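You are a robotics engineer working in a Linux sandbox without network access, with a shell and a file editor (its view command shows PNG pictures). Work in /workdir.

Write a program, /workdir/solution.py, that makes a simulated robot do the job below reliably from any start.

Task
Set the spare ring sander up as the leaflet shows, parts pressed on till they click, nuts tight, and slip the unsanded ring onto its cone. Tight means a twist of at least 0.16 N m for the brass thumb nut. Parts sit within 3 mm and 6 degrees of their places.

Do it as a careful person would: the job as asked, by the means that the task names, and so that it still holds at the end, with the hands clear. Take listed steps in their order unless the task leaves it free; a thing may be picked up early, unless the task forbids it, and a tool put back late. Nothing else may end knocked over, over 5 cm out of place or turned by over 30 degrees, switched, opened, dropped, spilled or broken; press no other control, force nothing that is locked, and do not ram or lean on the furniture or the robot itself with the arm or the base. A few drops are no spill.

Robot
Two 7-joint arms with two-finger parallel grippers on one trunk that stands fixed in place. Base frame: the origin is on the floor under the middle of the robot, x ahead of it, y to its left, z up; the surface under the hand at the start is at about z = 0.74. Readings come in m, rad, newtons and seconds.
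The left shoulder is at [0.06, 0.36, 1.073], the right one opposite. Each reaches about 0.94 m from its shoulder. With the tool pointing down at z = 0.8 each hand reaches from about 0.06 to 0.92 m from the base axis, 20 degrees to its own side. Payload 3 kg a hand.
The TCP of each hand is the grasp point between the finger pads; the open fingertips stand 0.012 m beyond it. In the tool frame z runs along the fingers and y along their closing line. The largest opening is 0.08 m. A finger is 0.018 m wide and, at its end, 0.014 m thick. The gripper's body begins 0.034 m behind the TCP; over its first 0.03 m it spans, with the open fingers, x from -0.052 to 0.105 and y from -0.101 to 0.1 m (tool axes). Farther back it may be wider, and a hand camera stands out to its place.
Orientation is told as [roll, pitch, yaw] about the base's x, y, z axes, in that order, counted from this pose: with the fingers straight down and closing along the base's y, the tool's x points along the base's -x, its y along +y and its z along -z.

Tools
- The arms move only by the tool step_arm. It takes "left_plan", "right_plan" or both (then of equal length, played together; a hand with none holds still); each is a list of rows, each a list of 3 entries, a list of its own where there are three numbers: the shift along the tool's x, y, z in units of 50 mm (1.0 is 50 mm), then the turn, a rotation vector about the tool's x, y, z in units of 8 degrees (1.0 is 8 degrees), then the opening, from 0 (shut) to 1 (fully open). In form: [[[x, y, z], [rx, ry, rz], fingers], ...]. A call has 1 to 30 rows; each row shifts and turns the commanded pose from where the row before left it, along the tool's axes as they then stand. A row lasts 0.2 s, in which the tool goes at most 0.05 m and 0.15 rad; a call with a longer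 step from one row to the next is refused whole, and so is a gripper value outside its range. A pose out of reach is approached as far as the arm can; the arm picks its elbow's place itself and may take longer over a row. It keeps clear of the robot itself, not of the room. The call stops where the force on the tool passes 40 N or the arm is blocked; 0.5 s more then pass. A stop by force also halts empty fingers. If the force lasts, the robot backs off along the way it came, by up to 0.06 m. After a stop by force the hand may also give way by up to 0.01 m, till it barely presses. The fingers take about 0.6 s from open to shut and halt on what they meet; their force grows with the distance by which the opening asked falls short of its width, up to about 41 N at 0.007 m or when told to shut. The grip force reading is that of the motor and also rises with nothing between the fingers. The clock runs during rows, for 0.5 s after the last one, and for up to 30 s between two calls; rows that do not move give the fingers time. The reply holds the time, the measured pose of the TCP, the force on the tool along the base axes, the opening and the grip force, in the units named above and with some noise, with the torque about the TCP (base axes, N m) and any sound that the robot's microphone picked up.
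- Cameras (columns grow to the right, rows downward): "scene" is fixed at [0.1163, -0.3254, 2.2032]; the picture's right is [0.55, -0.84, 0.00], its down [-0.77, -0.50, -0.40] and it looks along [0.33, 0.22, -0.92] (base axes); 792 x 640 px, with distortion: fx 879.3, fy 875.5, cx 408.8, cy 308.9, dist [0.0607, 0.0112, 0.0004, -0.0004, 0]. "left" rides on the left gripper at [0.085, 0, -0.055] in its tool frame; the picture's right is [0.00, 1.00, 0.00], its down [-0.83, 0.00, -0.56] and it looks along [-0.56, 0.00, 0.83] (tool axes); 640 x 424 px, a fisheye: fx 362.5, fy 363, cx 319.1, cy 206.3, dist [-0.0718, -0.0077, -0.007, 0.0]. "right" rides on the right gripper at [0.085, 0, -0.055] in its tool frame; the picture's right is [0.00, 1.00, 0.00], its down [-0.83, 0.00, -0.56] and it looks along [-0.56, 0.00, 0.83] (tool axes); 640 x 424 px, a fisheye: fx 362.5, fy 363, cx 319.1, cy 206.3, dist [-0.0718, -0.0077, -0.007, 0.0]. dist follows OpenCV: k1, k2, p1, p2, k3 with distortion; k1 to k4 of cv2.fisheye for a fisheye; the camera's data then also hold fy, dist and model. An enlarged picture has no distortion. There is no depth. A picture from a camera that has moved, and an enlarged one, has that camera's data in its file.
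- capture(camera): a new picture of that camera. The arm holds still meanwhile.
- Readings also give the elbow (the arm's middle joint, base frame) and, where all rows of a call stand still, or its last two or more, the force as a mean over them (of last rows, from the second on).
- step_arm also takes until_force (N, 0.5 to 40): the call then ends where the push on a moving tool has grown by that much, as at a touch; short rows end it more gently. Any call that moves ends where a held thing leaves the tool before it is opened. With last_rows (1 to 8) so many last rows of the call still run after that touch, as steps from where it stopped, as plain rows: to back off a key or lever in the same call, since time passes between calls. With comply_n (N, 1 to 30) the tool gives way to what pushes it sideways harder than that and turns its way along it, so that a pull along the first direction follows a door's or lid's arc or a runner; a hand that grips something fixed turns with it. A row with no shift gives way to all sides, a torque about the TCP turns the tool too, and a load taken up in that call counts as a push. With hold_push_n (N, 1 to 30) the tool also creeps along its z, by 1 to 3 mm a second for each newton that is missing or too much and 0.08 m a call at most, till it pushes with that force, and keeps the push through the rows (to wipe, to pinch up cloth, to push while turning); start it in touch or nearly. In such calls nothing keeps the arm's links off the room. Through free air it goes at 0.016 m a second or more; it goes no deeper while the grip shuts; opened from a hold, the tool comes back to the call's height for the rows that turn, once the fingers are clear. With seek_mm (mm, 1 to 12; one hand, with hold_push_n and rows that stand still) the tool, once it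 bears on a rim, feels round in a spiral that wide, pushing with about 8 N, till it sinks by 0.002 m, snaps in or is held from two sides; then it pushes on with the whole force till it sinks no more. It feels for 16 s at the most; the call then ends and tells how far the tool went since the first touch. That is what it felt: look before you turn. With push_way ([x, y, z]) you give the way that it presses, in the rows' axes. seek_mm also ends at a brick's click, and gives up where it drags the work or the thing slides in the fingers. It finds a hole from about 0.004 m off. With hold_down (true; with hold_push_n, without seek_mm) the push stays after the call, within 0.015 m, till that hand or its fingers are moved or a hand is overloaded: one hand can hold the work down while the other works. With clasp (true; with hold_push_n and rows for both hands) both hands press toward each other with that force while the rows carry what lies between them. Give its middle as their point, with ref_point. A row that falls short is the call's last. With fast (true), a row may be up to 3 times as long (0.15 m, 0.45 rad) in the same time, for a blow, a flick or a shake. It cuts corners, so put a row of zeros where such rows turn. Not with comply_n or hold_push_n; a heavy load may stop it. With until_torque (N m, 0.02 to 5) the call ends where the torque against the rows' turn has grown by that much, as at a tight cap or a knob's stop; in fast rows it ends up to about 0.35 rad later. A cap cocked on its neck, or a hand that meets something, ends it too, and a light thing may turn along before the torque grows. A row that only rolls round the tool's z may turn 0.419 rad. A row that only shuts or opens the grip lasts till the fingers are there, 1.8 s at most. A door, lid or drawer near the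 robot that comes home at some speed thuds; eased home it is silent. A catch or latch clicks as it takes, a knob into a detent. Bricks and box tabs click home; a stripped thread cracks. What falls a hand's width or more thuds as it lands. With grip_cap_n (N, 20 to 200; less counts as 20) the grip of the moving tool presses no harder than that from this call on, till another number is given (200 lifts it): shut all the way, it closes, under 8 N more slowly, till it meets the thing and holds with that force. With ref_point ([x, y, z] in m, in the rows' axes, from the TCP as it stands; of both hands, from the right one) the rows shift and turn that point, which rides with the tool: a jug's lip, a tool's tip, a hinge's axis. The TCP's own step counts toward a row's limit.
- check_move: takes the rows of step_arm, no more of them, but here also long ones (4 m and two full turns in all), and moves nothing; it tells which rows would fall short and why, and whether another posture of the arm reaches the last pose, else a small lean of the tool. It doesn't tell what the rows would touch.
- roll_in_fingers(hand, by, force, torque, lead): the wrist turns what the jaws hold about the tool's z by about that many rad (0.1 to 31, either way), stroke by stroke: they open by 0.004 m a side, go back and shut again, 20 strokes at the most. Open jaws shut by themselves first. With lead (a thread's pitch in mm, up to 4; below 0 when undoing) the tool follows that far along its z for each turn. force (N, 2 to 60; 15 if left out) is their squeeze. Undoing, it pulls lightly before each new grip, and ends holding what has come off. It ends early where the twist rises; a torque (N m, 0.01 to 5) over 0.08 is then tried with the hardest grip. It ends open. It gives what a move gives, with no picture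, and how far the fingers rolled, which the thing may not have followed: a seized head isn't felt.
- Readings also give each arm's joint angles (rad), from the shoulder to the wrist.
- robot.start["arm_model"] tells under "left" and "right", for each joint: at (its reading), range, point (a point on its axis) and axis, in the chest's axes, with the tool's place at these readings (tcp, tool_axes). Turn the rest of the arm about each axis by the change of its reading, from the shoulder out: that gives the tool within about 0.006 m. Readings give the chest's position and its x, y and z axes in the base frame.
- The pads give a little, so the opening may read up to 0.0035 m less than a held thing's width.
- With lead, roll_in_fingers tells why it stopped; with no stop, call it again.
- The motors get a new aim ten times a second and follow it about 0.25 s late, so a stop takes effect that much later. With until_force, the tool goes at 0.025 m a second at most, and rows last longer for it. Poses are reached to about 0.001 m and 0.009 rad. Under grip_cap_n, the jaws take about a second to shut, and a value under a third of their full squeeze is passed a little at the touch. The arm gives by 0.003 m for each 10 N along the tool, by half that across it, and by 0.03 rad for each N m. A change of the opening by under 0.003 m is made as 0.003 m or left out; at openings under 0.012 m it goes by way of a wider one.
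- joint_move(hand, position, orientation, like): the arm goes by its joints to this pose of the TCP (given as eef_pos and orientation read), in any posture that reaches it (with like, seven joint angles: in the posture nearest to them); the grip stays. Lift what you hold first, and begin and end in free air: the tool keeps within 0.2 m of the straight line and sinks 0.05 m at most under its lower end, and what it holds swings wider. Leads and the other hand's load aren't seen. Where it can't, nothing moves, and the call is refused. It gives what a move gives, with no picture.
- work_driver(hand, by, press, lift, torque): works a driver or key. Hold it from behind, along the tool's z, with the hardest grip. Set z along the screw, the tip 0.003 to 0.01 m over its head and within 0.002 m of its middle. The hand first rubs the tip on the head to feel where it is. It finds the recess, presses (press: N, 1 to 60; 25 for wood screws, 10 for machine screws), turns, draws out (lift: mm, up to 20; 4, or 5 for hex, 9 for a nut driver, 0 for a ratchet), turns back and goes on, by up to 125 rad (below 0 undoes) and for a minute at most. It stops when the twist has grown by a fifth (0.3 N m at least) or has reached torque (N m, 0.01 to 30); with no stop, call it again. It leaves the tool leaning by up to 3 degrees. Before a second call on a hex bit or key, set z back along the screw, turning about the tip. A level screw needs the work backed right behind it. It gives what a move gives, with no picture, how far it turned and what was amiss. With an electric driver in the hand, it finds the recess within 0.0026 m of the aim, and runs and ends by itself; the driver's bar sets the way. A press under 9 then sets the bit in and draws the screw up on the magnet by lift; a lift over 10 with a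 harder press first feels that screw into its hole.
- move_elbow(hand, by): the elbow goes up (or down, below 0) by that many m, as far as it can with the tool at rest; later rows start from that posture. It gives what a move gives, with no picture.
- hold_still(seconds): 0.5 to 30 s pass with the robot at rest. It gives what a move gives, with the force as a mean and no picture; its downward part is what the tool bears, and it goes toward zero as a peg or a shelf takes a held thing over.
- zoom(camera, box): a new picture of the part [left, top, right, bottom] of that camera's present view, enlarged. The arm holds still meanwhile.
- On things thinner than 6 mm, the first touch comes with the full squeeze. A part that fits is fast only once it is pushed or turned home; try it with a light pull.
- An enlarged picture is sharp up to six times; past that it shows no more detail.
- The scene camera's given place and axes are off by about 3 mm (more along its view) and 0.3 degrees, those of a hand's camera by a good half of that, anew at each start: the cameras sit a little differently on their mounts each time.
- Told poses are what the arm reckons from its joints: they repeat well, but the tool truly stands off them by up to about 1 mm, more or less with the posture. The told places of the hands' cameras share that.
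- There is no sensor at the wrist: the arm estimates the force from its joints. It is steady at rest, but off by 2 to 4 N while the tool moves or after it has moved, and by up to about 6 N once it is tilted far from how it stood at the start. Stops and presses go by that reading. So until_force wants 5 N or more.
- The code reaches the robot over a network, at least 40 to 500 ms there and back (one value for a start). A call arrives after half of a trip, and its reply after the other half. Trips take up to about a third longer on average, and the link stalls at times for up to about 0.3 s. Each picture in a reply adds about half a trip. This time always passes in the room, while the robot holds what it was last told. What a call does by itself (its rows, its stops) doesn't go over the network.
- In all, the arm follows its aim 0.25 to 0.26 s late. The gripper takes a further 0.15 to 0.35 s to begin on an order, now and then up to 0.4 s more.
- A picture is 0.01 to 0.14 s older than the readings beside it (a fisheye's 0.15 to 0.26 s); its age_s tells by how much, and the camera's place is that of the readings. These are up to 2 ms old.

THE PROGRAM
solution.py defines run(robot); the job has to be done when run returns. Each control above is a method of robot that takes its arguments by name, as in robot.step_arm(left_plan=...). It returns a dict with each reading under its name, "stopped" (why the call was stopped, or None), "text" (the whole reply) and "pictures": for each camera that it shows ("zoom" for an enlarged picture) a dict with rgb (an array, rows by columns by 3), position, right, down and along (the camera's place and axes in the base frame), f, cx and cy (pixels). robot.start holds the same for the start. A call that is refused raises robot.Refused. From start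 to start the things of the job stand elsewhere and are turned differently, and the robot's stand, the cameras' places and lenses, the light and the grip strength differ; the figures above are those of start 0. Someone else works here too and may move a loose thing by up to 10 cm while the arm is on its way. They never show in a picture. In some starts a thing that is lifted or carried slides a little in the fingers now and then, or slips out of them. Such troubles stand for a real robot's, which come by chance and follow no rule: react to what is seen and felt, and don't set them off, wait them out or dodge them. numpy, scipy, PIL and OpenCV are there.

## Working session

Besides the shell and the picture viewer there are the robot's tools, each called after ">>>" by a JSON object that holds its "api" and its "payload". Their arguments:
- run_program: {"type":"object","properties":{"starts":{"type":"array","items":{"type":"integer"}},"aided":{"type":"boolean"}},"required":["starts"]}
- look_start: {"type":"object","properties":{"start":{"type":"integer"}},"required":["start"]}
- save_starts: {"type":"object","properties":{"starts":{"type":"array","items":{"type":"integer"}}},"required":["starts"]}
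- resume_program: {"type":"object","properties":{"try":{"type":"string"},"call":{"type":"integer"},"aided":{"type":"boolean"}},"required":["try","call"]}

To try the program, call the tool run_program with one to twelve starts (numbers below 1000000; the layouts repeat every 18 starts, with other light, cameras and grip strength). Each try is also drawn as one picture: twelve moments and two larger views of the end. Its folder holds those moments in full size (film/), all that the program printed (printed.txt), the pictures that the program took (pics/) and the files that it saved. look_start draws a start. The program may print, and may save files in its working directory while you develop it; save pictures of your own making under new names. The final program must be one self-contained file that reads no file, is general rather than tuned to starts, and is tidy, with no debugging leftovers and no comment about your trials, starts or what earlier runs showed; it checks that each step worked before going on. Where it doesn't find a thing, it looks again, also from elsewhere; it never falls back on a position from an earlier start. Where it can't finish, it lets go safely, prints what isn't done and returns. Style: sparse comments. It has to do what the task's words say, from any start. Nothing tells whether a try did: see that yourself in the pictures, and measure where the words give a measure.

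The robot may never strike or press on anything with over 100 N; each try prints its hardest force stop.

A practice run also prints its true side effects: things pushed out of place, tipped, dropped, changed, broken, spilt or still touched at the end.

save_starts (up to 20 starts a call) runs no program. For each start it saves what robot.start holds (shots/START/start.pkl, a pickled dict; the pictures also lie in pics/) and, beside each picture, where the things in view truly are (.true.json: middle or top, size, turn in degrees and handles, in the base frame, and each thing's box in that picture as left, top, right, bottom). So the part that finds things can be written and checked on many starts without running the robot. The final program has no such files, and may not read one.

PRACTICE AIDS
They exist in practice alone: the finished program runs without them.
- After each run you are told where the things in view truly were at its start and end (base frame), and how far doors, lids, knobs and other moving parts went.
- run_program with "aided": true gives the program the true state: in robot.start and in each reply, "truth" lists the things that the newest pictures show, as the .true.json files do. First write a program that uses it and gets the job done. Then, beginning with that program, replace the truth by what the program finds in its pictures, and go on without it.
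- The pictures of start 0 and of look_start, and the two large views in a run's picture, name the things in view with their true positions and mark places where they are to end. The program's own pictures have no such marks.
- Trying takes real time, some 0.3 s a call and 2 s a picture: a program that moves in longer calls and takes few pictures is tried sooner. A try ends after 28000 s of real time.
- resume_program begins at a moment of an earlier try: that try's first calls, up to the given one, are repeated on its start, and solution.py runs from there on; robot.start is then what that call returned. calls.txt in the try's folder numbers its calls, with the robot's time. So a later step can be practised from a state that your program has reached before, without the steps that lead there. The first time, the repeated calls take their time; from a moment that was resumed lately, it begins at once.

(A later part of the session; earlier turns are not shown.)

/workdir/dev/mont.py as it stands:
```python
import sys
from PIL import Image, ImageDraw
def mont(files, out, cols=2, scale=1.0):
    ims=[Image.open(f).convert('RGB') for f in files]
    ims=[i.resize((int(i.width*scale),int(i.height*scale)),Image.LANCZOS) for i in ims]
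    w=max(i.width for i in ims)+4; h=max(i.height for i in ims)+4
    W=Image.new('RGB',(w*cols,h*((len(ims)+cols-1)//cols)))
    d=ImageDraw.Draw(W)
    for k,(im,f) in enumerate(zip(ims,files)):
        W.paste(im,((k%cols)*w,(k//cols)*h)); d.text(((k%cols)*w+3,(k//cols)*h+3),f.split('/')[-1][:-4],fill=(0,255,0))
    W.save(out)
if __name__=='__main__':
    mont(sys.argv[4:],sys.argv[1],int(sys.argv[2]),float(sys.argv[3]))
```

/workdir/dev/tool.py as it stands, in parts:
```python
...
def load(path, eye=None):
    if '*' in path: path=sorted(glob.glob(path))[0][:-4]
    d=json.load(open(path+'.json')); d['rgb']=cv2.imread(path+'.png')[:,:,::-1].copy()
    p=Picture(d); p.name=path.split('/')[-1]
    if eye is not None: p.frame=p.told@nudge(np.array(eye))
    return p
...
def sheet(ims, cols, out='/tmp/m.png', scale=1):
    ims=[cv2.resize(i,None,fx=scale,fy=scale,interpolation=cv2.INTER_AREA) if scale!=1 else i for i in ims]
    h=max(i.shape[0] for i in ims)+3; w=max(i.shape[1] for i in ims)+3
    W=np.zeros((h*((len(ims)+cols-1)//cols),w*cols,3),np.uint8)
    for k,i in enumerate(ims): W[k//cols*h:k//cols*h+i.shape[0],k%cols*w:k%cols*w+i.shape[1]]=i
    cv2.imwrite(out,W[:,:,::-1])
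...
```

```bash
cd /workdir && cat dev/t7.py && cat dev/t2.py && cat dev/lib0.py && cat dev/e8.py
```

```text
from tool import *
AX=dict(at=(0,0,88),axes=ALONG_Y)
def motor(d):
    sx,sy,w,sh,ph,uy,ur,uh,r1,y1,r2,y2,c2,r3,y3,c3,hr,hy,px,py=d
    return [
    Shape([(0,-88),(27,-88),(56,-72),(65,-55),(65,55),(56,72),(27,88),(0,88)],seen=False,**AX),
    block((-px,-py,140),(px,py,ph),1,1),
    Shape([(0,ph),(w,ph),(w,sh),(0,sh)],(sx-w,sy-w)),
    *(Shape([(0,ph),(ur,ph),(ur,uh,-.8),(0,uh)],at=(0,y,0)) for y in (-uy,uy)),
    Shape([(0,hy),(r1,hy),(r1,y1,-.6),(r2,y1),(r2,y2,-c2),(0,y2)],**AX),
    Shape([(0,y3),(r3,y3,-c3),(r3,-hy),(0,-hy)],**AX),
    Shape([(0,-hy),(hr,-hy,-2),(hr,hy,-2),(0,hy)],**AX),
    block((-55,-75,0),(55,75,8),1,1),
    block((55,-25,60),(88,25,110),1,1)]
d=[16.2,23,2.5,168,162,36.5,3,217,10.8,111,5.9,181.7,2,7.85,-123,1,27,95,25,56]
if __name__=='__main__':
    F=pose((.737,.05,.74))
    gs=solid_groups(motor,[([p4(n)],F) for n in (3,8,11,16,18,58,60,63)]+[([load('/workdir/runs/010_start18/pics/012_zoom')],F)],[1.5,1.5,1.5,.1,.1,.2])
    d=refine(None,d,[1e-3]*20,gs,iters=2); print([(g['x']*1000).round(1).tolist() for g in gs])
    sheet(show_groups(gs,d,None),3,scale=.9)
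from tool import *
import re
def finger(d,g):
    out=[]
    for s,e in ((-1,d[:8]),(1,d[8:])):
        h=g*500; wt,w,zt,zb,yb,yb2,yo,yo2=e; wb=d[9] if s<0 else d[1]
        for a,b in (((wt,2,zt),(wt,yo-.5,zt)),((w,2,zb),(w,yb2-.5,zb)),((wt,yb,zt-.5),(w,yb2,zb+.5)),((wt,yo,zt-.7),(w,yo2,zb+.7)),((-wb,2,zb),(-wb,6.5,zb))):
            out.append([(a[0],s*(h+a[1]),a[2]),(b[0],s*(h+b[1]),b[2])])
    return [Lines(out)]
gs=[]
for run in sorted(glob.glob('/workdir/runs/010_start*')):
    zs=sorted(glob.glob(run+'/pics/*zoom.png'))
    ops=[float(x) for x in re.findall(r'open (\S+)',open(run+'/printed.txt').read())]
    for a in (0,1):
        ps=[load(z[:-4]) for z in zs[4*a:4*a+3]]; g=[ops[3*a]]*2+ops[3*a+1:3*a+3]
        def sights(d,ps=ps,g=g):
            return [Sight(p,finger(d,gg),lambda x:(np.eye(4),CAMERA@nudge(x)),step=0.0007) for p,gg in zip(ps,g)]
        gs.append(dict(sigma=[.0013]*3+[.003]*3,sights=sights))
d=[8.8,8.8,11,-4.1,8.9,8.9,13.8,13.9,8.8,8.8,11,-4.1,8.9,8.9,13.8,13.9]
d=refine(None,d,[1]*16,gs,iters=8,slacks=(0.8,0.5,0.3,0.2,0.1))
for g in gs: del g['x']
d=refine(None,d,[1]*16,gs,iters=8,slacks=(0.3,0.2,0.1))
A=np.array([g['x'] for g in gs]); t=np.array([(CAMERA@nudge(x)@inverse(CAMERA))[:3,3] for x in A])
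print('mean',A.mean(0)*1000,'sd',A.std(0)*1000,'tcp shift mean',t.mean(0)*1000,t.std(0)*1000,[round(g['q'],2) for g in gs])
sheet(show_groups([gs[5]],d,None),2,scale=1)
#(open('/workdir/start0/pics/000_left.json')); print(p)

import json, time
import numpy as np, cv2
from scipy.spatial.transform import Rotation as Rot
np.set_printoptions(precision=4, suppress=True, linewidth=160)
R0 = np.diag([-1., 1., -1.])
def ori(roll=0, pitch=0, yaw=0):
    return Rot.from_euler('xyz', [roll, pitch, yaw], degrees=True).as_matrix() @ R0
def yp(yaw=0, tilt=0):
    """yaw about base z, then tilt about the tool's y"""
    return Rot.from_euler('z', yaw, degrees=True).as_matrix() @ R0 @ Rot.from_euler('y', tilt, degrees=True).as_matrix()
def project(pic, P):
    P = np.atleast_2d(P) - pic['position']
    x, y, z = P @ pic['right'], P @ pic['down'], P @ pic['along']
    m = pic.get('model'); fy = pic.get('fy', pic['f'])
    if m == 'fisheye':
        r = np.hypot(x, y) + 1e-12; t = np.arctan2(r, z); k = pic['dist']
        s = t * (1 + k[0]*t**2 + k[1]*t**4 + k[2]*t**6 + k[3]*t**8) / r
        u, v = x*s, y*s
    elif m == 'radial':
        a, b = x/z, y/z; k1, k2, p1, p2, k3 = pic['dist']; r2 = a*a+b*b
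        s = 1 + k1*r2 + k2*r2**2 + k3*r2**3
        u = a*s + 2*p1*a*b + p2*(r2+2*a*a); v = b*s + p1*(r2+2*b*b) + 2*p2*a*b
    else:
        u, v = x/z, y/z
    return np.c_[u*pic['f']+pic['cx'], v*fy+pic['cy']]
class Arm:
    def __init__(s, robot, side):
        s.robot, s.side = robot, side
        s.take(robot.start); s.grip = min(1., s.opening/0.08)
    def take(s, r):
        s.r = r
        if s.side+'_eef_pos' in r:
            s.p = np.array(r[s.side+'_eef_pos']); s.R = Rot.from_euler('xyz', r[s.side+'_orientation']).as_matrix() @ R0
            s.opening = r[s.side+'_opening']; s.F = np.array(r[s.side+'_ft_force']); s.q = r.get(s.side+'_joint angles')
        return r
    def rows(s, way, grip=None, step=0.04, turn=0.12):
        g = s.grip if grip is None else grip
        p, R = s.p, s.R; out = []
        for P, Q in way:
            P = np.array(P, float); Q = R if Q is None else Q
            rv = Rot.from_matrix(R.T @ Q).as_rotvec()
            n = max(1, int(np.ceil(max(np.linalg.norm(P-p)/step, np.linalg.norm(rv)/turn))))
            dR = Rot.from_rotvec(rv/n).as_matrix()
            for i in range(n):
                out.append([(R.T @ (P-p)/n/0.05).tolist(), (rv/n/np.radians(8)).tolist(), g]); R = R @ dR
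            p = P
        s.grip = g
        return out
    def play(s, rows, **kw):
        for i in range(0, len(rows), 30):
            r = s.take(s.robot.step_arm(**{s.side+'_plan': rows[i:i+30]}, **kw))
            if r['stopped']: print('STOPPED', r['stopped']); break
        return r
    def go(s, P, Q=None, grip=None, step=0.04, turn=0.12, **kw):
        return s.play(s.rows([(P, Q)], grip, step, turn), **kw)
    def still(s, n=1, grip=None, **kw):
        if grip is not None: s.grip = grip
        return s.play([[[0,0,0],[0,0,0],s.grip]]*n, **kw)
    def cap(s):
        s.pic = s.robot.capture(camera=s.side)['pictures'][s.side]; return s.pic
    def zoom(s, P, k=4, pic=None):
        pic = pic or s.cap()
        u, v = project(pic, P)[0]; h, w = pic['rgb'].shape[:2]
        bw, bh = w/k/2, h/k/2
        u = min(max(u, bw), w-bw); v = min(max(v, bh), h-bh)
        r = s.robot.zoom(camera=s.side, box=[int(u-bw), int(v-bh), int(u+bw), int(v+bh)])
        return r['pictures']['zoom']
def truth(r, name):
    return [t for t in r['truth'] if t['name'] == name]
CAM = np.array([0.085, 0, -0.055]); ALONG = np.array([-0.5627, 0, 0.8267])
def look(a, P, yaw, tilt, d, k=3, via=True, cap=True):
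    R = yp(yaw, tilt); P = np.array(P, float)
    T = P - R @ (CAM + d*ALONG)
    way = []
    if via:
        h = max(a.p[2], T[2], 1.02)
        way = [([a.p[0], a.p[1], h], None), ([T[0], T[1], h], R)]
    a.play(a.rows(way + [(T, R)], step=0.049, turn=0.148) + [[[0,0,0],[0,0,0],a.grip]]*2)
    print('look', P, 'err', a.p - T)
    if k: return zoomc(a, k)
def zoomc(a, k, u=319, v=206):
    b = 424/k/2
    return a.robot.zoom(camera=a.side, box=[int(u-b), int(v-b), int(u+b), int(v+b)])['pictures']['zoom']
def brief(r, side):
    keep = [l for l in r['text'].split('\n') if not any(l.startswith(k) for k in ('left_','right_','chest','time_s','left joints','right joints'))]
    return f"t={r.get('time_s')} p={r.get(side+'_eef_pos')} o={r.get(side+'_orientation')} F={r.get(side+'_ft_force')} T={r.get(side+'_ft_torque')} op={r.get(side+'_opening')} g={r.get(side+'_gripper_force')} stop={r['stopped']} {keep}"
def tr(robot, name, cam='scene'):
    r = robot.capture(camera=cam)
    return [(t['centre'], t['yaw'], t['tilt']) for t in r['truth'] if t['name']==name]
T0=time.time()
def run(robot):
    L, Rr = Arm(robot,'left'), Arm(robot,'right')
    known={}
    def log(r,tag):
        out=[]
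        for t in r.get('truth',[]):
            c=np.array(t['centre']); k=t['name']
            if not any(np.linalg.norm(c-o)<0.0025 for o in known.get(k,[])):
                if k in known: out.append((k,t['centre'],t['yaw'],t['tilt']))
                known.setdefault(k,[]).append(c)
        if out: print('t',r.get('time_s'),tag,out)
        return r
    log(robot.start,'start')
    def view(a,C,yaw,tilt):
        R=yp(yaw,tilt); a.go(np.array(C)-R@CAM,R,step=0.049,turn=0.148); a.still(1)
        r=log(robot.capture(camera=a.side),'view'); return r
    Rr.go([0.4,-0.5,1.15],yp(0))
    view(L,[0.58,0.08,1.22],0,25); r=view(L,[0.62,0.35,1.2],0,25)
    for g in (1,0.3,0):
        L.still(1,grip=g); L.still(1); print('L open',L.opening)
        if g==1:
            robot.zoom(camera='left',box=[100,220,260,380]); robot.zoom(camera='left',box=[380,220,540,380])
        else: robot.zoom(camera='left',box=[219,200,419,400])
    L.go([0.4,0.5,1.15],yp(0),grip=1)
    view(Rr,[0.58,-0.08,1.22],0,25); view(Rr,[0.62,-0.4,1.2],0,25)
    for g in (1,0.3,0):
        Rr.still(1,grip=g); Rr.still(1); print('R open',Rr.opening)
        if g==1:
            robot.zoom(camera='right',box=[100,220,260,380]); robot.zoom(camera='right',box=[380,220,540,380])
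        else: robot.zoom(camera='right',box=[219,200,419,400])
    Rr.go([0.4,-0.5,1.15],yp(0),grip=1)
    log(robot.capture(camera='scene'),'scene')
    d=known['emery drum'][0]; F=np.array([d[0]+0.175,d[1]-0.305,0]); print(F,'W',time.time()-T0)
    for k in ('black capacitor','capacitor cover','brass thumb nut'):
        for c in list(known.get(k,[])):
            c=c.copy(); c[0]=min(c[0],0.78)
            L.go([c[0],c[1],1.0],yp(0)); log(L.r,'over '+k)
            if np.hypot(*(c-F)[:2])>0.25: L.go([c[0],c[1],0.84]); log(robot.capture(camera='left'),'at '+k); L.go([c[0],c[1],1.0])
    a=L
    for name,c,w in (('steel flange',[0,0.245,0.7645],0.033),('emery drum',[0,0.305,0.7745],0.053),('hard felt wheel',[0,0.18,0.7715],0.047),('steel flange',[0,0.12,0.7645],0.033),('black locking collar',[0,0.055,0.761],0.026)):
        R=yp(-90,0); c=np.array(c)+[F[0]-0.175,F[1],0]; g=c.copy(); g[2]=max(g[2]+0.002,0.768)
        a.play(a.rows([([g[0],g[1],0.92],R),(g+[0,0,0.03],R)],grip=min(1,(w+0.016)/0.08)))
        log(robot.capture(camera='left'),'over '+name)
        a.go(g,R); a.still(1,grip=0); op=a.opening
        def rel(tag):
            ts=[t for t in a.r.get('truth',[]) if t['name']==name]
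            if not ts: return print(tag,'none')
            t=min(ts,key=lambda t:np.linalg.norm(t['centre']-a.p))
            print(name,tag,'t',a.r['time_s'],'rel',np.round((t['centre']-a.p)*1000),t['tilt'],'op',a.opening,a.r['stopped'],[l for l in a.r['text'].split('\n') if 'heard' in l])
            known[name].append(np.array(t['centre']))
        rel('shut')
        a.go(g+[0,0,0.08],R); rel('up')
        a.go(F+[-0.02,0.26,0.87],R); rel('carried')
        a.go(g+[0,0,0.06],R); rel('back')
        a.go(g+[0,0,0.001],R,step=0.02); rel('down')
        a.still(1,grip=min(1,(w+0.016)/0.08)); a.go(g+[0,0,0.1],R)
    a.go([0.55,0.3,1.1],yp(0,20)); log(robot.capture(camera='left'),'end'); print('W',time.time()-T0)
```

View /workdir/start0/pics/000_scene.png

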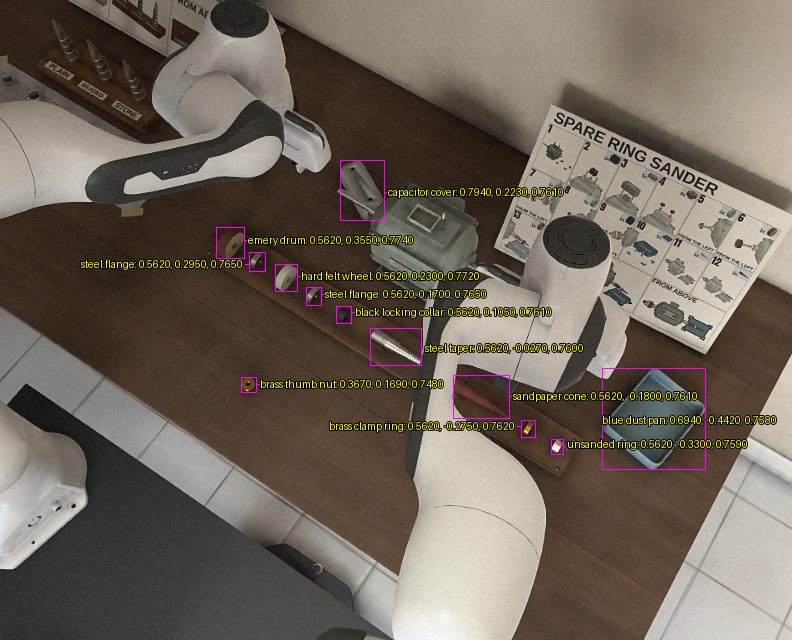

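```bash
cd /workdir && ls runs/010_start18/pics runs/010_start18 && python dev/mont.py /tmp/m.png 2 1 runs/010_start18/pics/00[1-2]_left.png runs/010_start18/pics/00[7-8]_right.png; cat shots/0/pics/000_scene.true.json | python -c "
import json,sys
for t in json.load(sys.stdin)['things']: print(t)"
```

```text
runs/010_start18:
calls.txt
film
film.png
pics
printed.txt
solution.py

runs/010_start18/pics:
000_left.json
000_left.png
000_right.json
000_right.png
000_scene.json
000_scene.png
005_left.json
005_left.png
008_left.json
008_left.png
012_zoom.json
012_zoom.png
013_zoom.json
013_zoom.png
016_zoom.json
016_zoom.png
020_zoom.json
020_zoom.png
025_right.json
025_right.png
028_right.json
028_right.png
032_zoom.json
032_zoom.png
033_zoom.json
033_zoom.png
036_zoom.json
036_zoom.png
040_zoom.json
040_zoom.png
042_scene.json
042_scene.png
045_left.json
045_left.png
052_left.json
052_left.png
057_left.json
057_left.png
061_left.json
061_left.png
073_left.json
073_left.png
085_left.json
085_left.png
097_left.json
097_left.png
110_left.json
110_left.png
122_left.json
122_left.png
{'name': 'blue dust pan', 'centre': [0.694, -0.442, 0.758], 'size': [0.14, 0.11, 0.036], 'yaw': -9.0, 'tilt': 0, 'foot_top_z': [0.74, 0.776], 'box': [602, 368, 705, 469]}
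{'name': 'unsanded ring', 'centre': [0.562, -0.33, 0.759], 'size': [0.022, 0.022, 0.012], 'yaw': 90.0, 'tilt': 90, 'foot_top_z': [0.748, 0.77], 'box': [551, 439, 563, 454]}
{'name': 'steel flange', 'centre': [0.562, 0.17, 0.765], 'size': [0.033, 0.033, 0.01], 'yaw': -90.0, 'tilt': 90, 'foot_top_z': [0.748, 0.781], 'box': [306, 287, 321, 305]}
{'name': 'emery drum', 'centre': [0.562, 0.355, 0.774], 'size': [0.053, 0.053, 0.02], 'yaw': -90.0, 'tilt': 90, 'foot_top_z': [0.748, 0.801], 'box': [216, 227, 244, 258]}
{'name': 'hard felt wheel', 'centre': [0.562, 0.23, 0.772], 'size': [0.047, 0.047, 0.014], 'yaw': -90.0, 'tilt': 90, 'foot_top_z': [0.748, 0.795], 'box': [275, 264, 297, 291]}
{'name': 'steel flange', 'centre': [0.562, 0.295, 0.765], 'size': [0.033, 0.033, 0.01], 'yaw': -90.0, 'tilt': 90, 'foot_top_z': [0.748, 0.781], 'box': [249, 252, 265, 271]}
{'name': 'capacitor cover', 'centre': [0.794, 0.223, 0.761], 'size': [0.108, 0.047, 0.042], 'yaw': 61.0, 'tilt': 0, 'foot_top_z': [0.74, 0.782], 'box': [340, 160, 384, 220]}
{'name': 'steel taper', 'centre': [0.562, -0.027, 0.76], 'size': [0.023, 0.023, 0.135], 'yaw': -118.0, 'tilt': 90, 'foot_top_z': [0.748, 0.771], 'box': [370, 328, 421, 365]}
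{'name': 'sandpaper cone', 'centre': [0.562, -0.18, 0.761], 'size': [0.027, 0.027, 0.11], 'yaw': 90.0, 'tilt': 90, 'foot_top_z': [0.748, 0.775], 'box': [453, 375, 509, 418]}
{'name': 'brass clamp ring', 'centre': [0.562, -0.275, 0.762], 'size': [0.028, 0.028, 0.009], 'yaw': -180.0, 'tilt': 90, 'foot_top_z': [0.748, 0.776], 'box': [521, 420, 535, 437]}
{'name': 'black locking collar', 'centre': [0.562, 0.105, 0.761], 'size': [0.026, 0.026, 0.014], 'yaw': 0.0, 'tilt': 90, 'foot_top_z': [0.748, 0.774], 'box': [336, 306, 351, 323]}
{'name': 'black capacitor', 'centre': [0.82, 0.389, 0.753], 'size': [0.04, 0.026, 0.032], 'yaw': -22.0, 'tilt': 90, 'foot_top_z': [0.74, 0.766]}
{'name': 'brass thumb nut', 'centre': [0.723, 0.422, 0.748], 'size': [0.023, 0.023, 0.016], 'yaw': 116.0, 'tilt': 0, 'foot_top_z': [0.74, 0.756]}
{'name': 'brass thumb nut', 'centre': [0.367, 0.169, 0.748], 'size': [0.023, 0.023, 0.016], 'yaw': 14.0, 'tilt': 0, 'foot_top_z': [0.74, 0.756], 'box': [241, 377, 256, 392]}Traceback (most recent call last):
  File "/workdir/dev/mont.py", line 13, in <module>
    mont(sys.argv[4:],sys.argv[1],int(sys.argv[2]),float(sys.argv[3]))
    ~~~~^^^^^^^^^^^^^^^^^^^^^^^^^^^^^^^^^^^^^^^^^^^^^^^^^^^^^^^^^^^^^^
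  File "/workdir/dev/mont.py", line 4, in mont
    ims=[Image.open(f).convert('RGB') for f in files]
         ~~~~~~~~~~^^^
    fp = builtins.open(filename, "rb")
FileNotFoundError: [Errno 2] No such file or directory: 'runs/010_start18/pics/00[1-2]_left.png'
```

View /tmp/m.png

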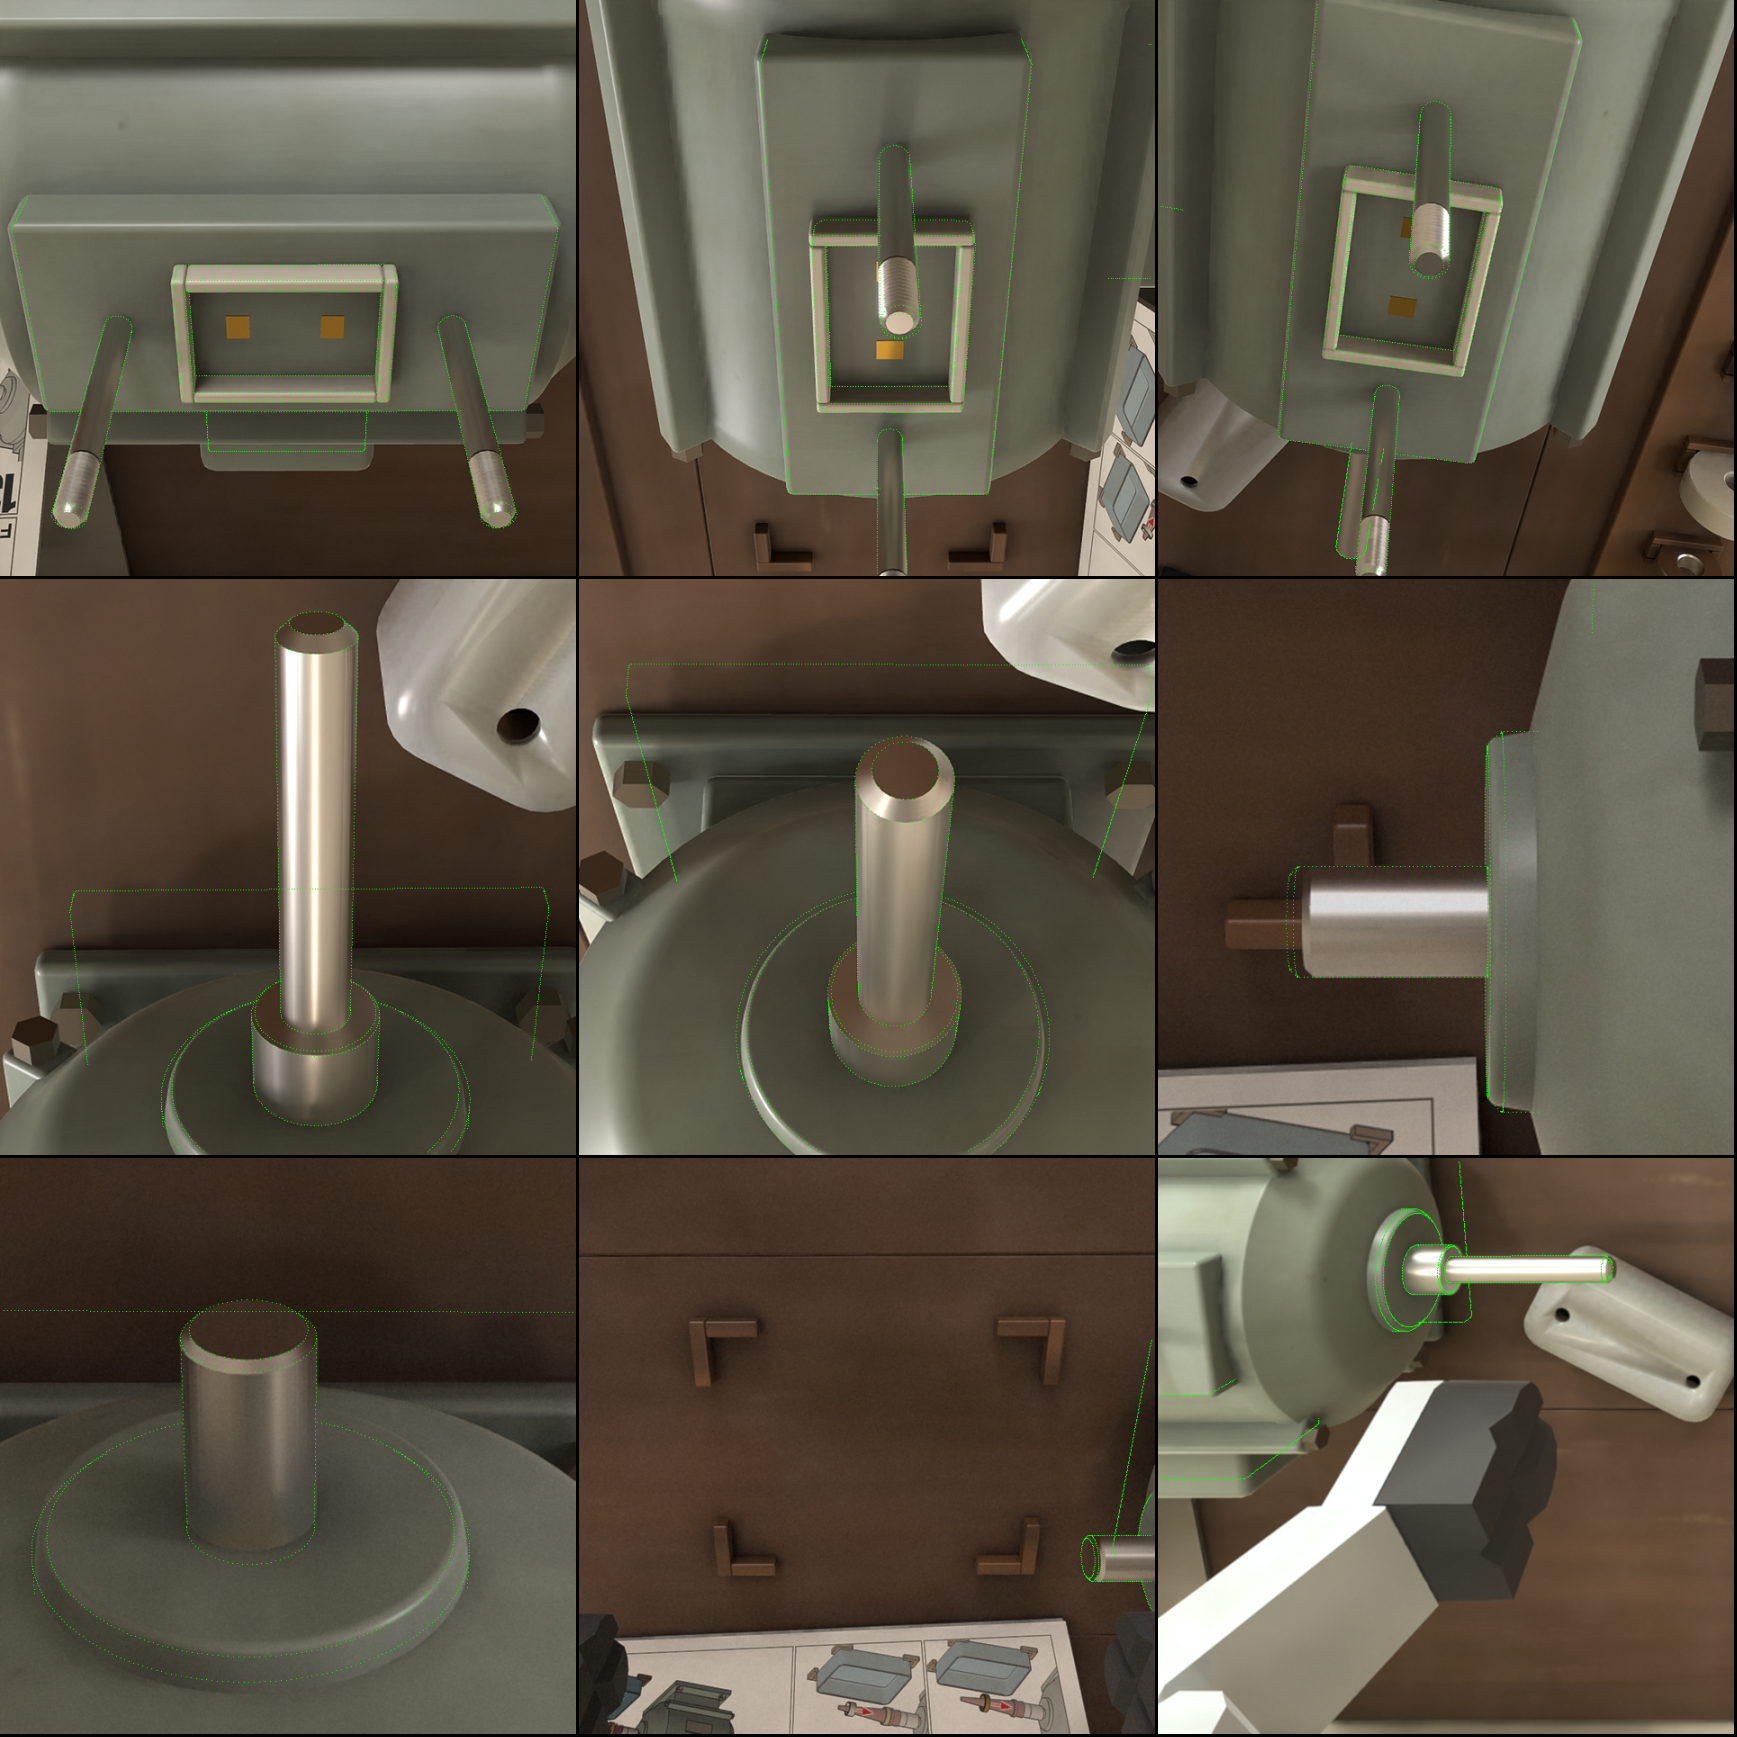

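```bash
cd /workdir && python dev/mont.py /tmp/m.png 3 0.95 runs/010_start{18,19,20,22,26,28}/pics/{005,008}_left.png && python - <<'E'
import pickle,numpy as np
for n in range(18):
    s=pickle.load(open(f'/workdir/shots/{n}/start.pkl','rb'))
    am=s['arm_model']
    if n==0:
        print([k for k in s]); print(am['left'])
    print(n,s['chest position'],s['left_eef_pos'],s['right_eef_pos'],np.round(np.array(s['chest axes']),3).tolist() if n<3 else '')
E
```

```text
Traceback (most recent call last):
  File "/workdir/dev/mont.py", line 13, in <module>
    mont(sys.argv[4:],sys.argv[1],int(sys.argv[2]),float(sys.argv[3]))
    ~~~~^^^^^^^^^^^^^^^^^^^^^^^^^^^^^^^^^^^^^^^^^^^^^^^^^^^^^^^^^^^^^^
  File "/workdir/dev/mont.py", line 4, in mont
    ims=[Image.open(f).convert('RGB') for f in files]
         ~~~~~~~~~~^^^
FileNotFoundError: [Errno 2] No such file or directory: 'runs/010_start19/pics/005_left.png'
```

View /tmp/m.png

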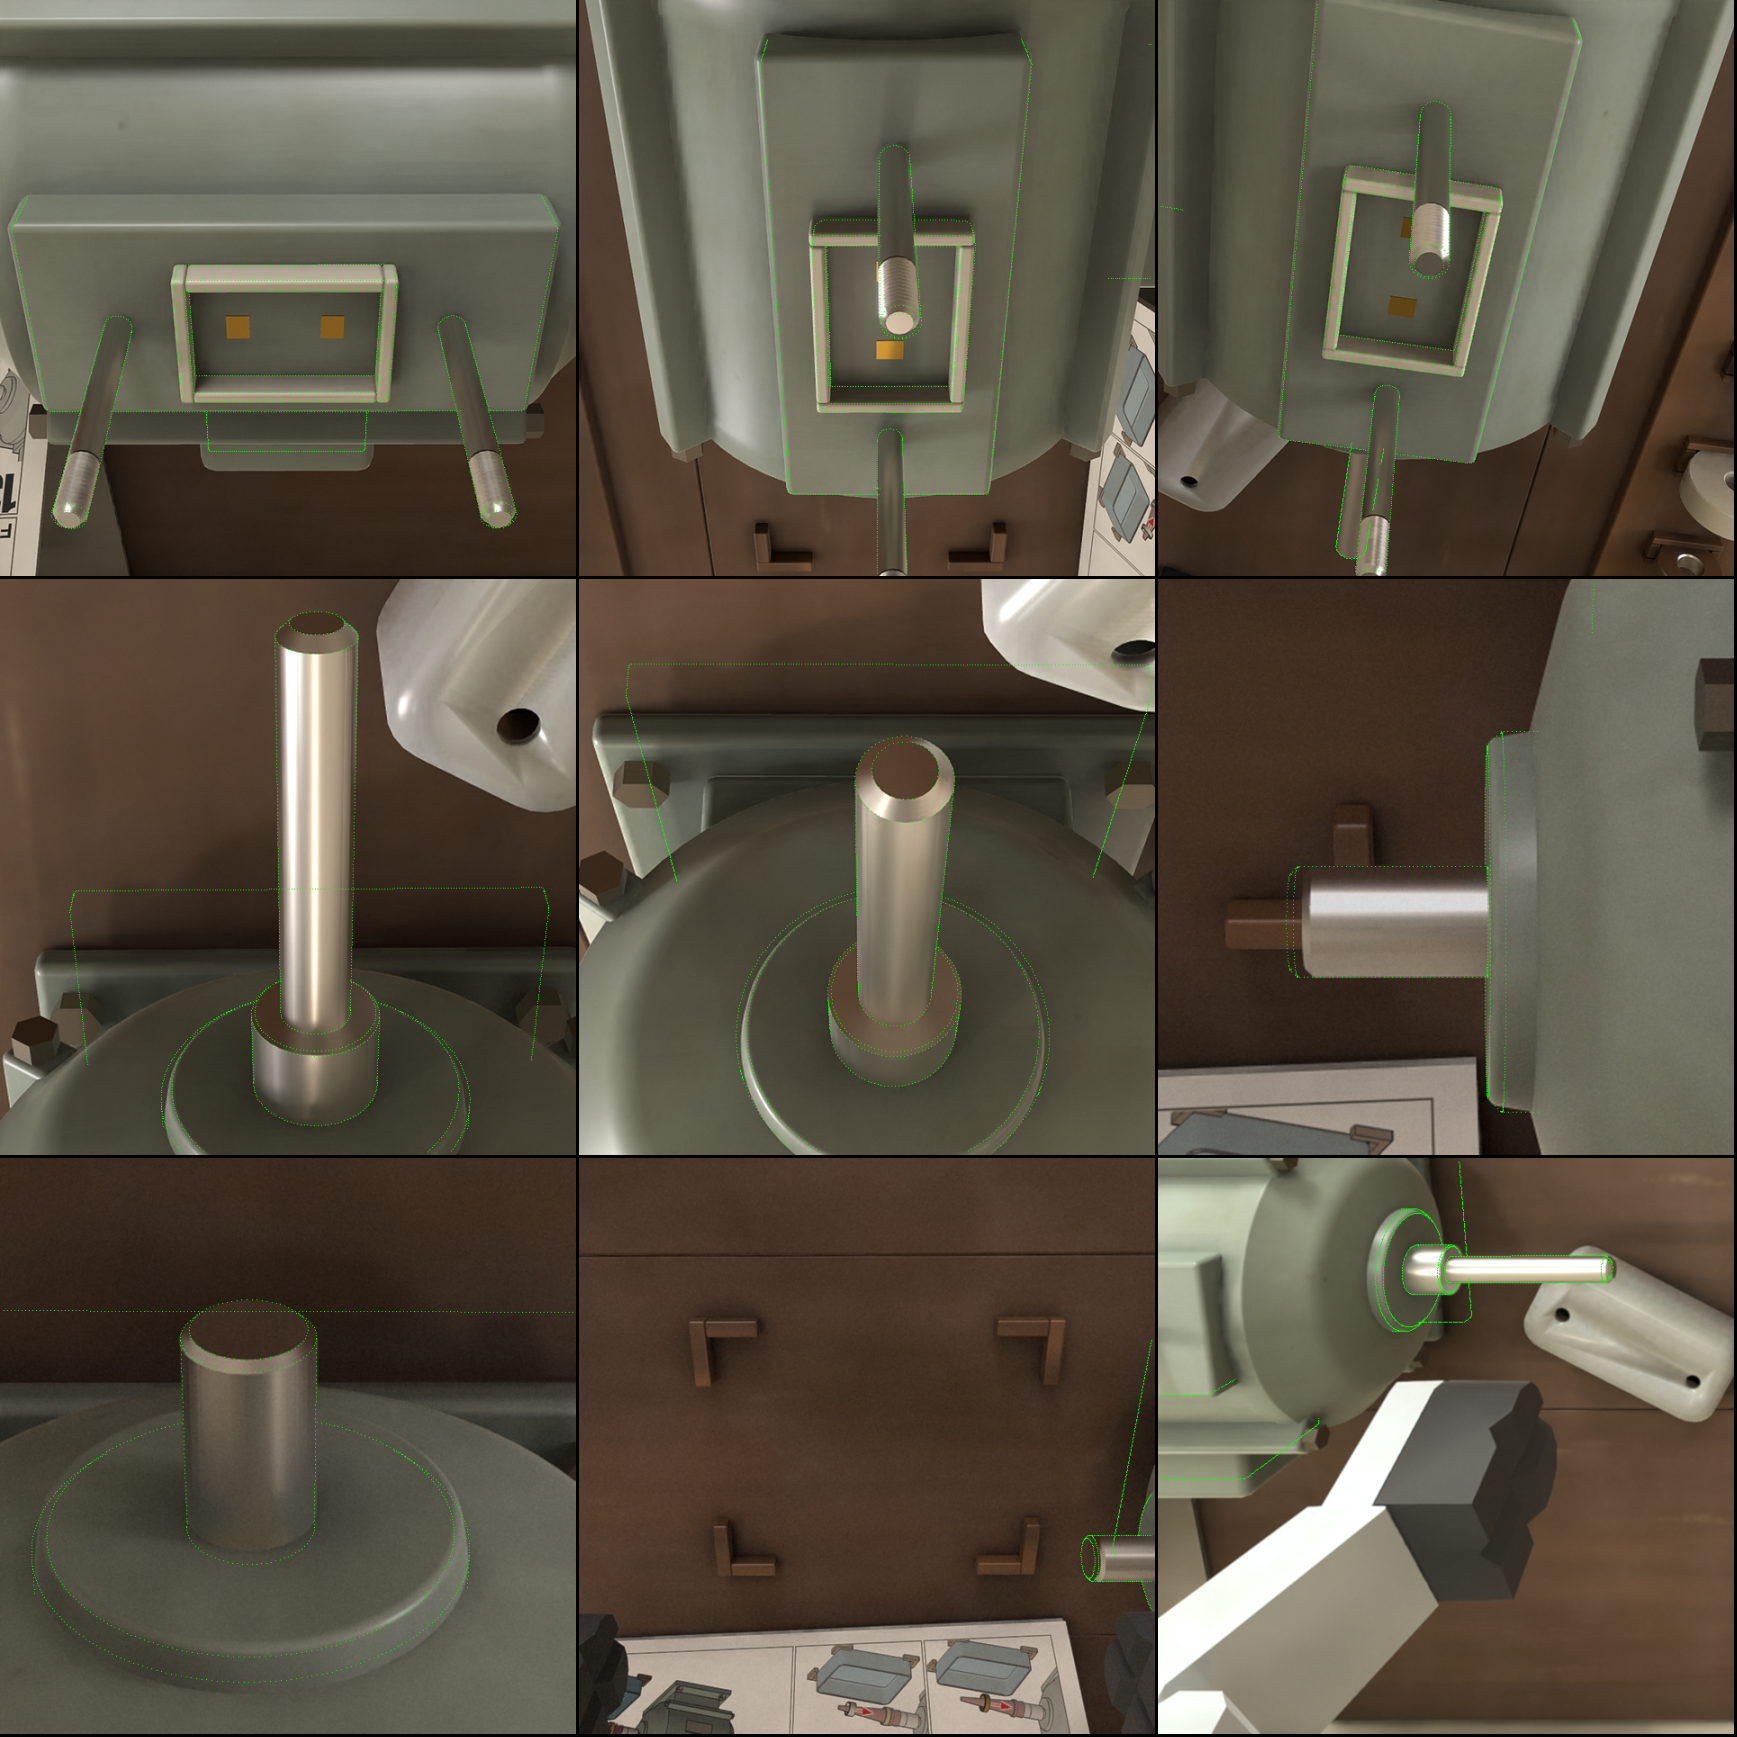

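```bash
cd /workdir && rm -f /tmp/m.png && cat >> dev/tool.py <<'E'
def survey(n):
    d=f'/workdir/runs/010_start{n}/pics/'
    return [load(f[:-4]) for s in ('left','right') for f in sorted(glob.glob(d+f'*_{s}.png'))[1:3]]
def truths(n):
    return json.load(open(f'/workdir/shots/{n%18}/pics/000_scene.true.json'))['things']
E
cd dev && python - <<'E'
from tool import *
sheet([p.rgb.astype(np.uint8) for n in (19,26,28) for p in survey(n)],4,scale=.75)
import pickle
for n in range(18):
    s=pickle.load(open(f'/workdir/shots/{n}/start.pkl','rb'))
    am=s['arm_model']
    if n==0:
        print([k for k in s]); print(am['left'])
    print(n,s['chest position'],s['left_eef_pos'],s['right_eef_pos'],np.round(np.array(s['chest axes']),3).tolist() if n<3 else '')
E
```

```text
['stopped', 'text', 'time_s', 'left_eef_pos', 'left_orientation', 'left_ft_force', 'left_ft_torque', 'left_opening', 'left_gripper_force', 'left_joint angles', 'left_elbow', 'right_eef_pos', 'right_orientation', 'right_ft_force', 'right_ft_torque', 'right_opening', 'right_gripper_force', 'right_joint angles', 'right_elbow', 'chest position', 'chest axes', 'pictures', 'arm_model']
{'at': [0.13369, 0.08273, 0.0548, 1.93819, -0.00436, 1.1205, 0.19164], 'range': [[-2.86234, 2.86234], [-1.72788, 1.72788], [-2.86234, 2.86234], [0.10472, 3.03687], [-2.86234, 2.86234], [-0.57596, 3.12414], [-3.64774, 2.07694]], 'point': [[0.06, 0.36, 0.0], [0.06, 0.36, 0.0], [0.0859, 0.3565, 0.3149], [0.1666, 0.3411, 0.3081], [0.5415, 0.2692, 0.2154], [0.5415, 0.2692, 0.2154], [0.6279, 0.2525, 0.1084]], 'axis': [[0.0, 0.0, -1.0], [0.1334, 0.9911, 0.0], [-0.0819, 0.011, -0.9966], [0.1873, 0.9823, -0.0045], [-0.8842, 0.1706, 0.4349], [0.1892, 0.9819, -0.0006], [-0.0002, 0.0006, 1.0]], 'slides': [False, False, False, False, False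, False, False], 'tcp': [0.6279, 0.2524, 0.0084], 'tool_axes': [[-1.0, -0.0013, -0.0002], [-0.0013, 1.0, -0.0006], [0.0002, -0.0006, -1.0]]}
0 [0.0001, 0.0, 1.0731] [0.6279, 0.2525, 1.0814] [0.561, -0.2392, 1.1237] [[1.0, 0.0, 0.0], [0.0, 1.0, 0.0], [0.0, 0.0, 1.0]]
1 [0.0, 0.0001, 1.073] [0.5576, -0.0202, 1.1461] [0.4631, -0.5117, 1.1449] [[1.0, 0.0, 0.0], [-0.0, 1.0, 0.0], [0.0, 0.0, 1.0]]
2 [-0.0, 0.0002, 1.0728] [0.6159, 0.2719, 1.083] [0.5322, -0.1161, 1.134] [[1.0, 0.0, 0.0], [-0.0, 1.0, 0.0], [0.0, 0.0, 1.0]]
3 [0.0, 0.0001, 1.0731] [0.5434, 0.1486, 1.0901] [0.5383, -0.3137, 1.147] 
4 [0.0001, 0.0001, 1.073] [0.553, 0.1909, 1.1304] [0.6402, -0.2554, 1.0914] 
5 [-0.0, -0.0001, 1.073] [0.6207, 0.1888, 1.1313] [0.4736, -0.2457, 1.1194] 
6 [0.0, 0.0, 1.0729] [0.4768, 0.2494, 1.0911] [0.4889, -0.1997, 1.1563] 
7 [0.0, -0.0003, 1.0729] [0.4909, 0.2088, 1.153] [0.5409, -0.2309, 1.084] 
8 [-0.0, -0.0001, 1.0729] [0.4811, 0.3032, 1.1167] [0.5486, -0.1703, 1.0945] 
9 [0.0001, 0.0002, 1.0731] [0.6269, 0.296, 1.0904] [0.6461, -0.263, 1.1292] 
10 [-0.0, -0.0001, 1.073] [0.6167, 0.1835, 1.1552] [0.5165, -0.2637, 1.1355] 
11 [0.0001, 0.0001, 1.073] [0.4992, 0.2728, 1.1067] [0.5631, -0.1454, 1.1204] 
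12 [0.0, -0.0002, 1.073] [0.4999, 0.1887, 1.1807] [0.4715, -0.2115, 1.1757] 
13 [0.0001, 0.0, 1.0731] [0.6699, 0.1933, 1.1597] [0.5895, -0.2382, 1.1295] 
14 [-0.0, 0.0001, 1.0729] [0.5896, 0.2333, 1.0786] [0.6171, -0.3271, 1.1169] 
15 [-0.0003, -0.0001, 1.073] [0.5664, 0.2946, 1.1854] [0.5027, -0.1798, 1.1733] 
16 [0.0, -0.0, 1.0732] [0.5263, 0.2072, 1.1077] [0.583, -0.2688, 1.1827] 
17 [-0.0001, 0.0, 1.0729] [0.4873, 0.1912, 1.174] [0.4954, -0.2336, 1.0947] 
```

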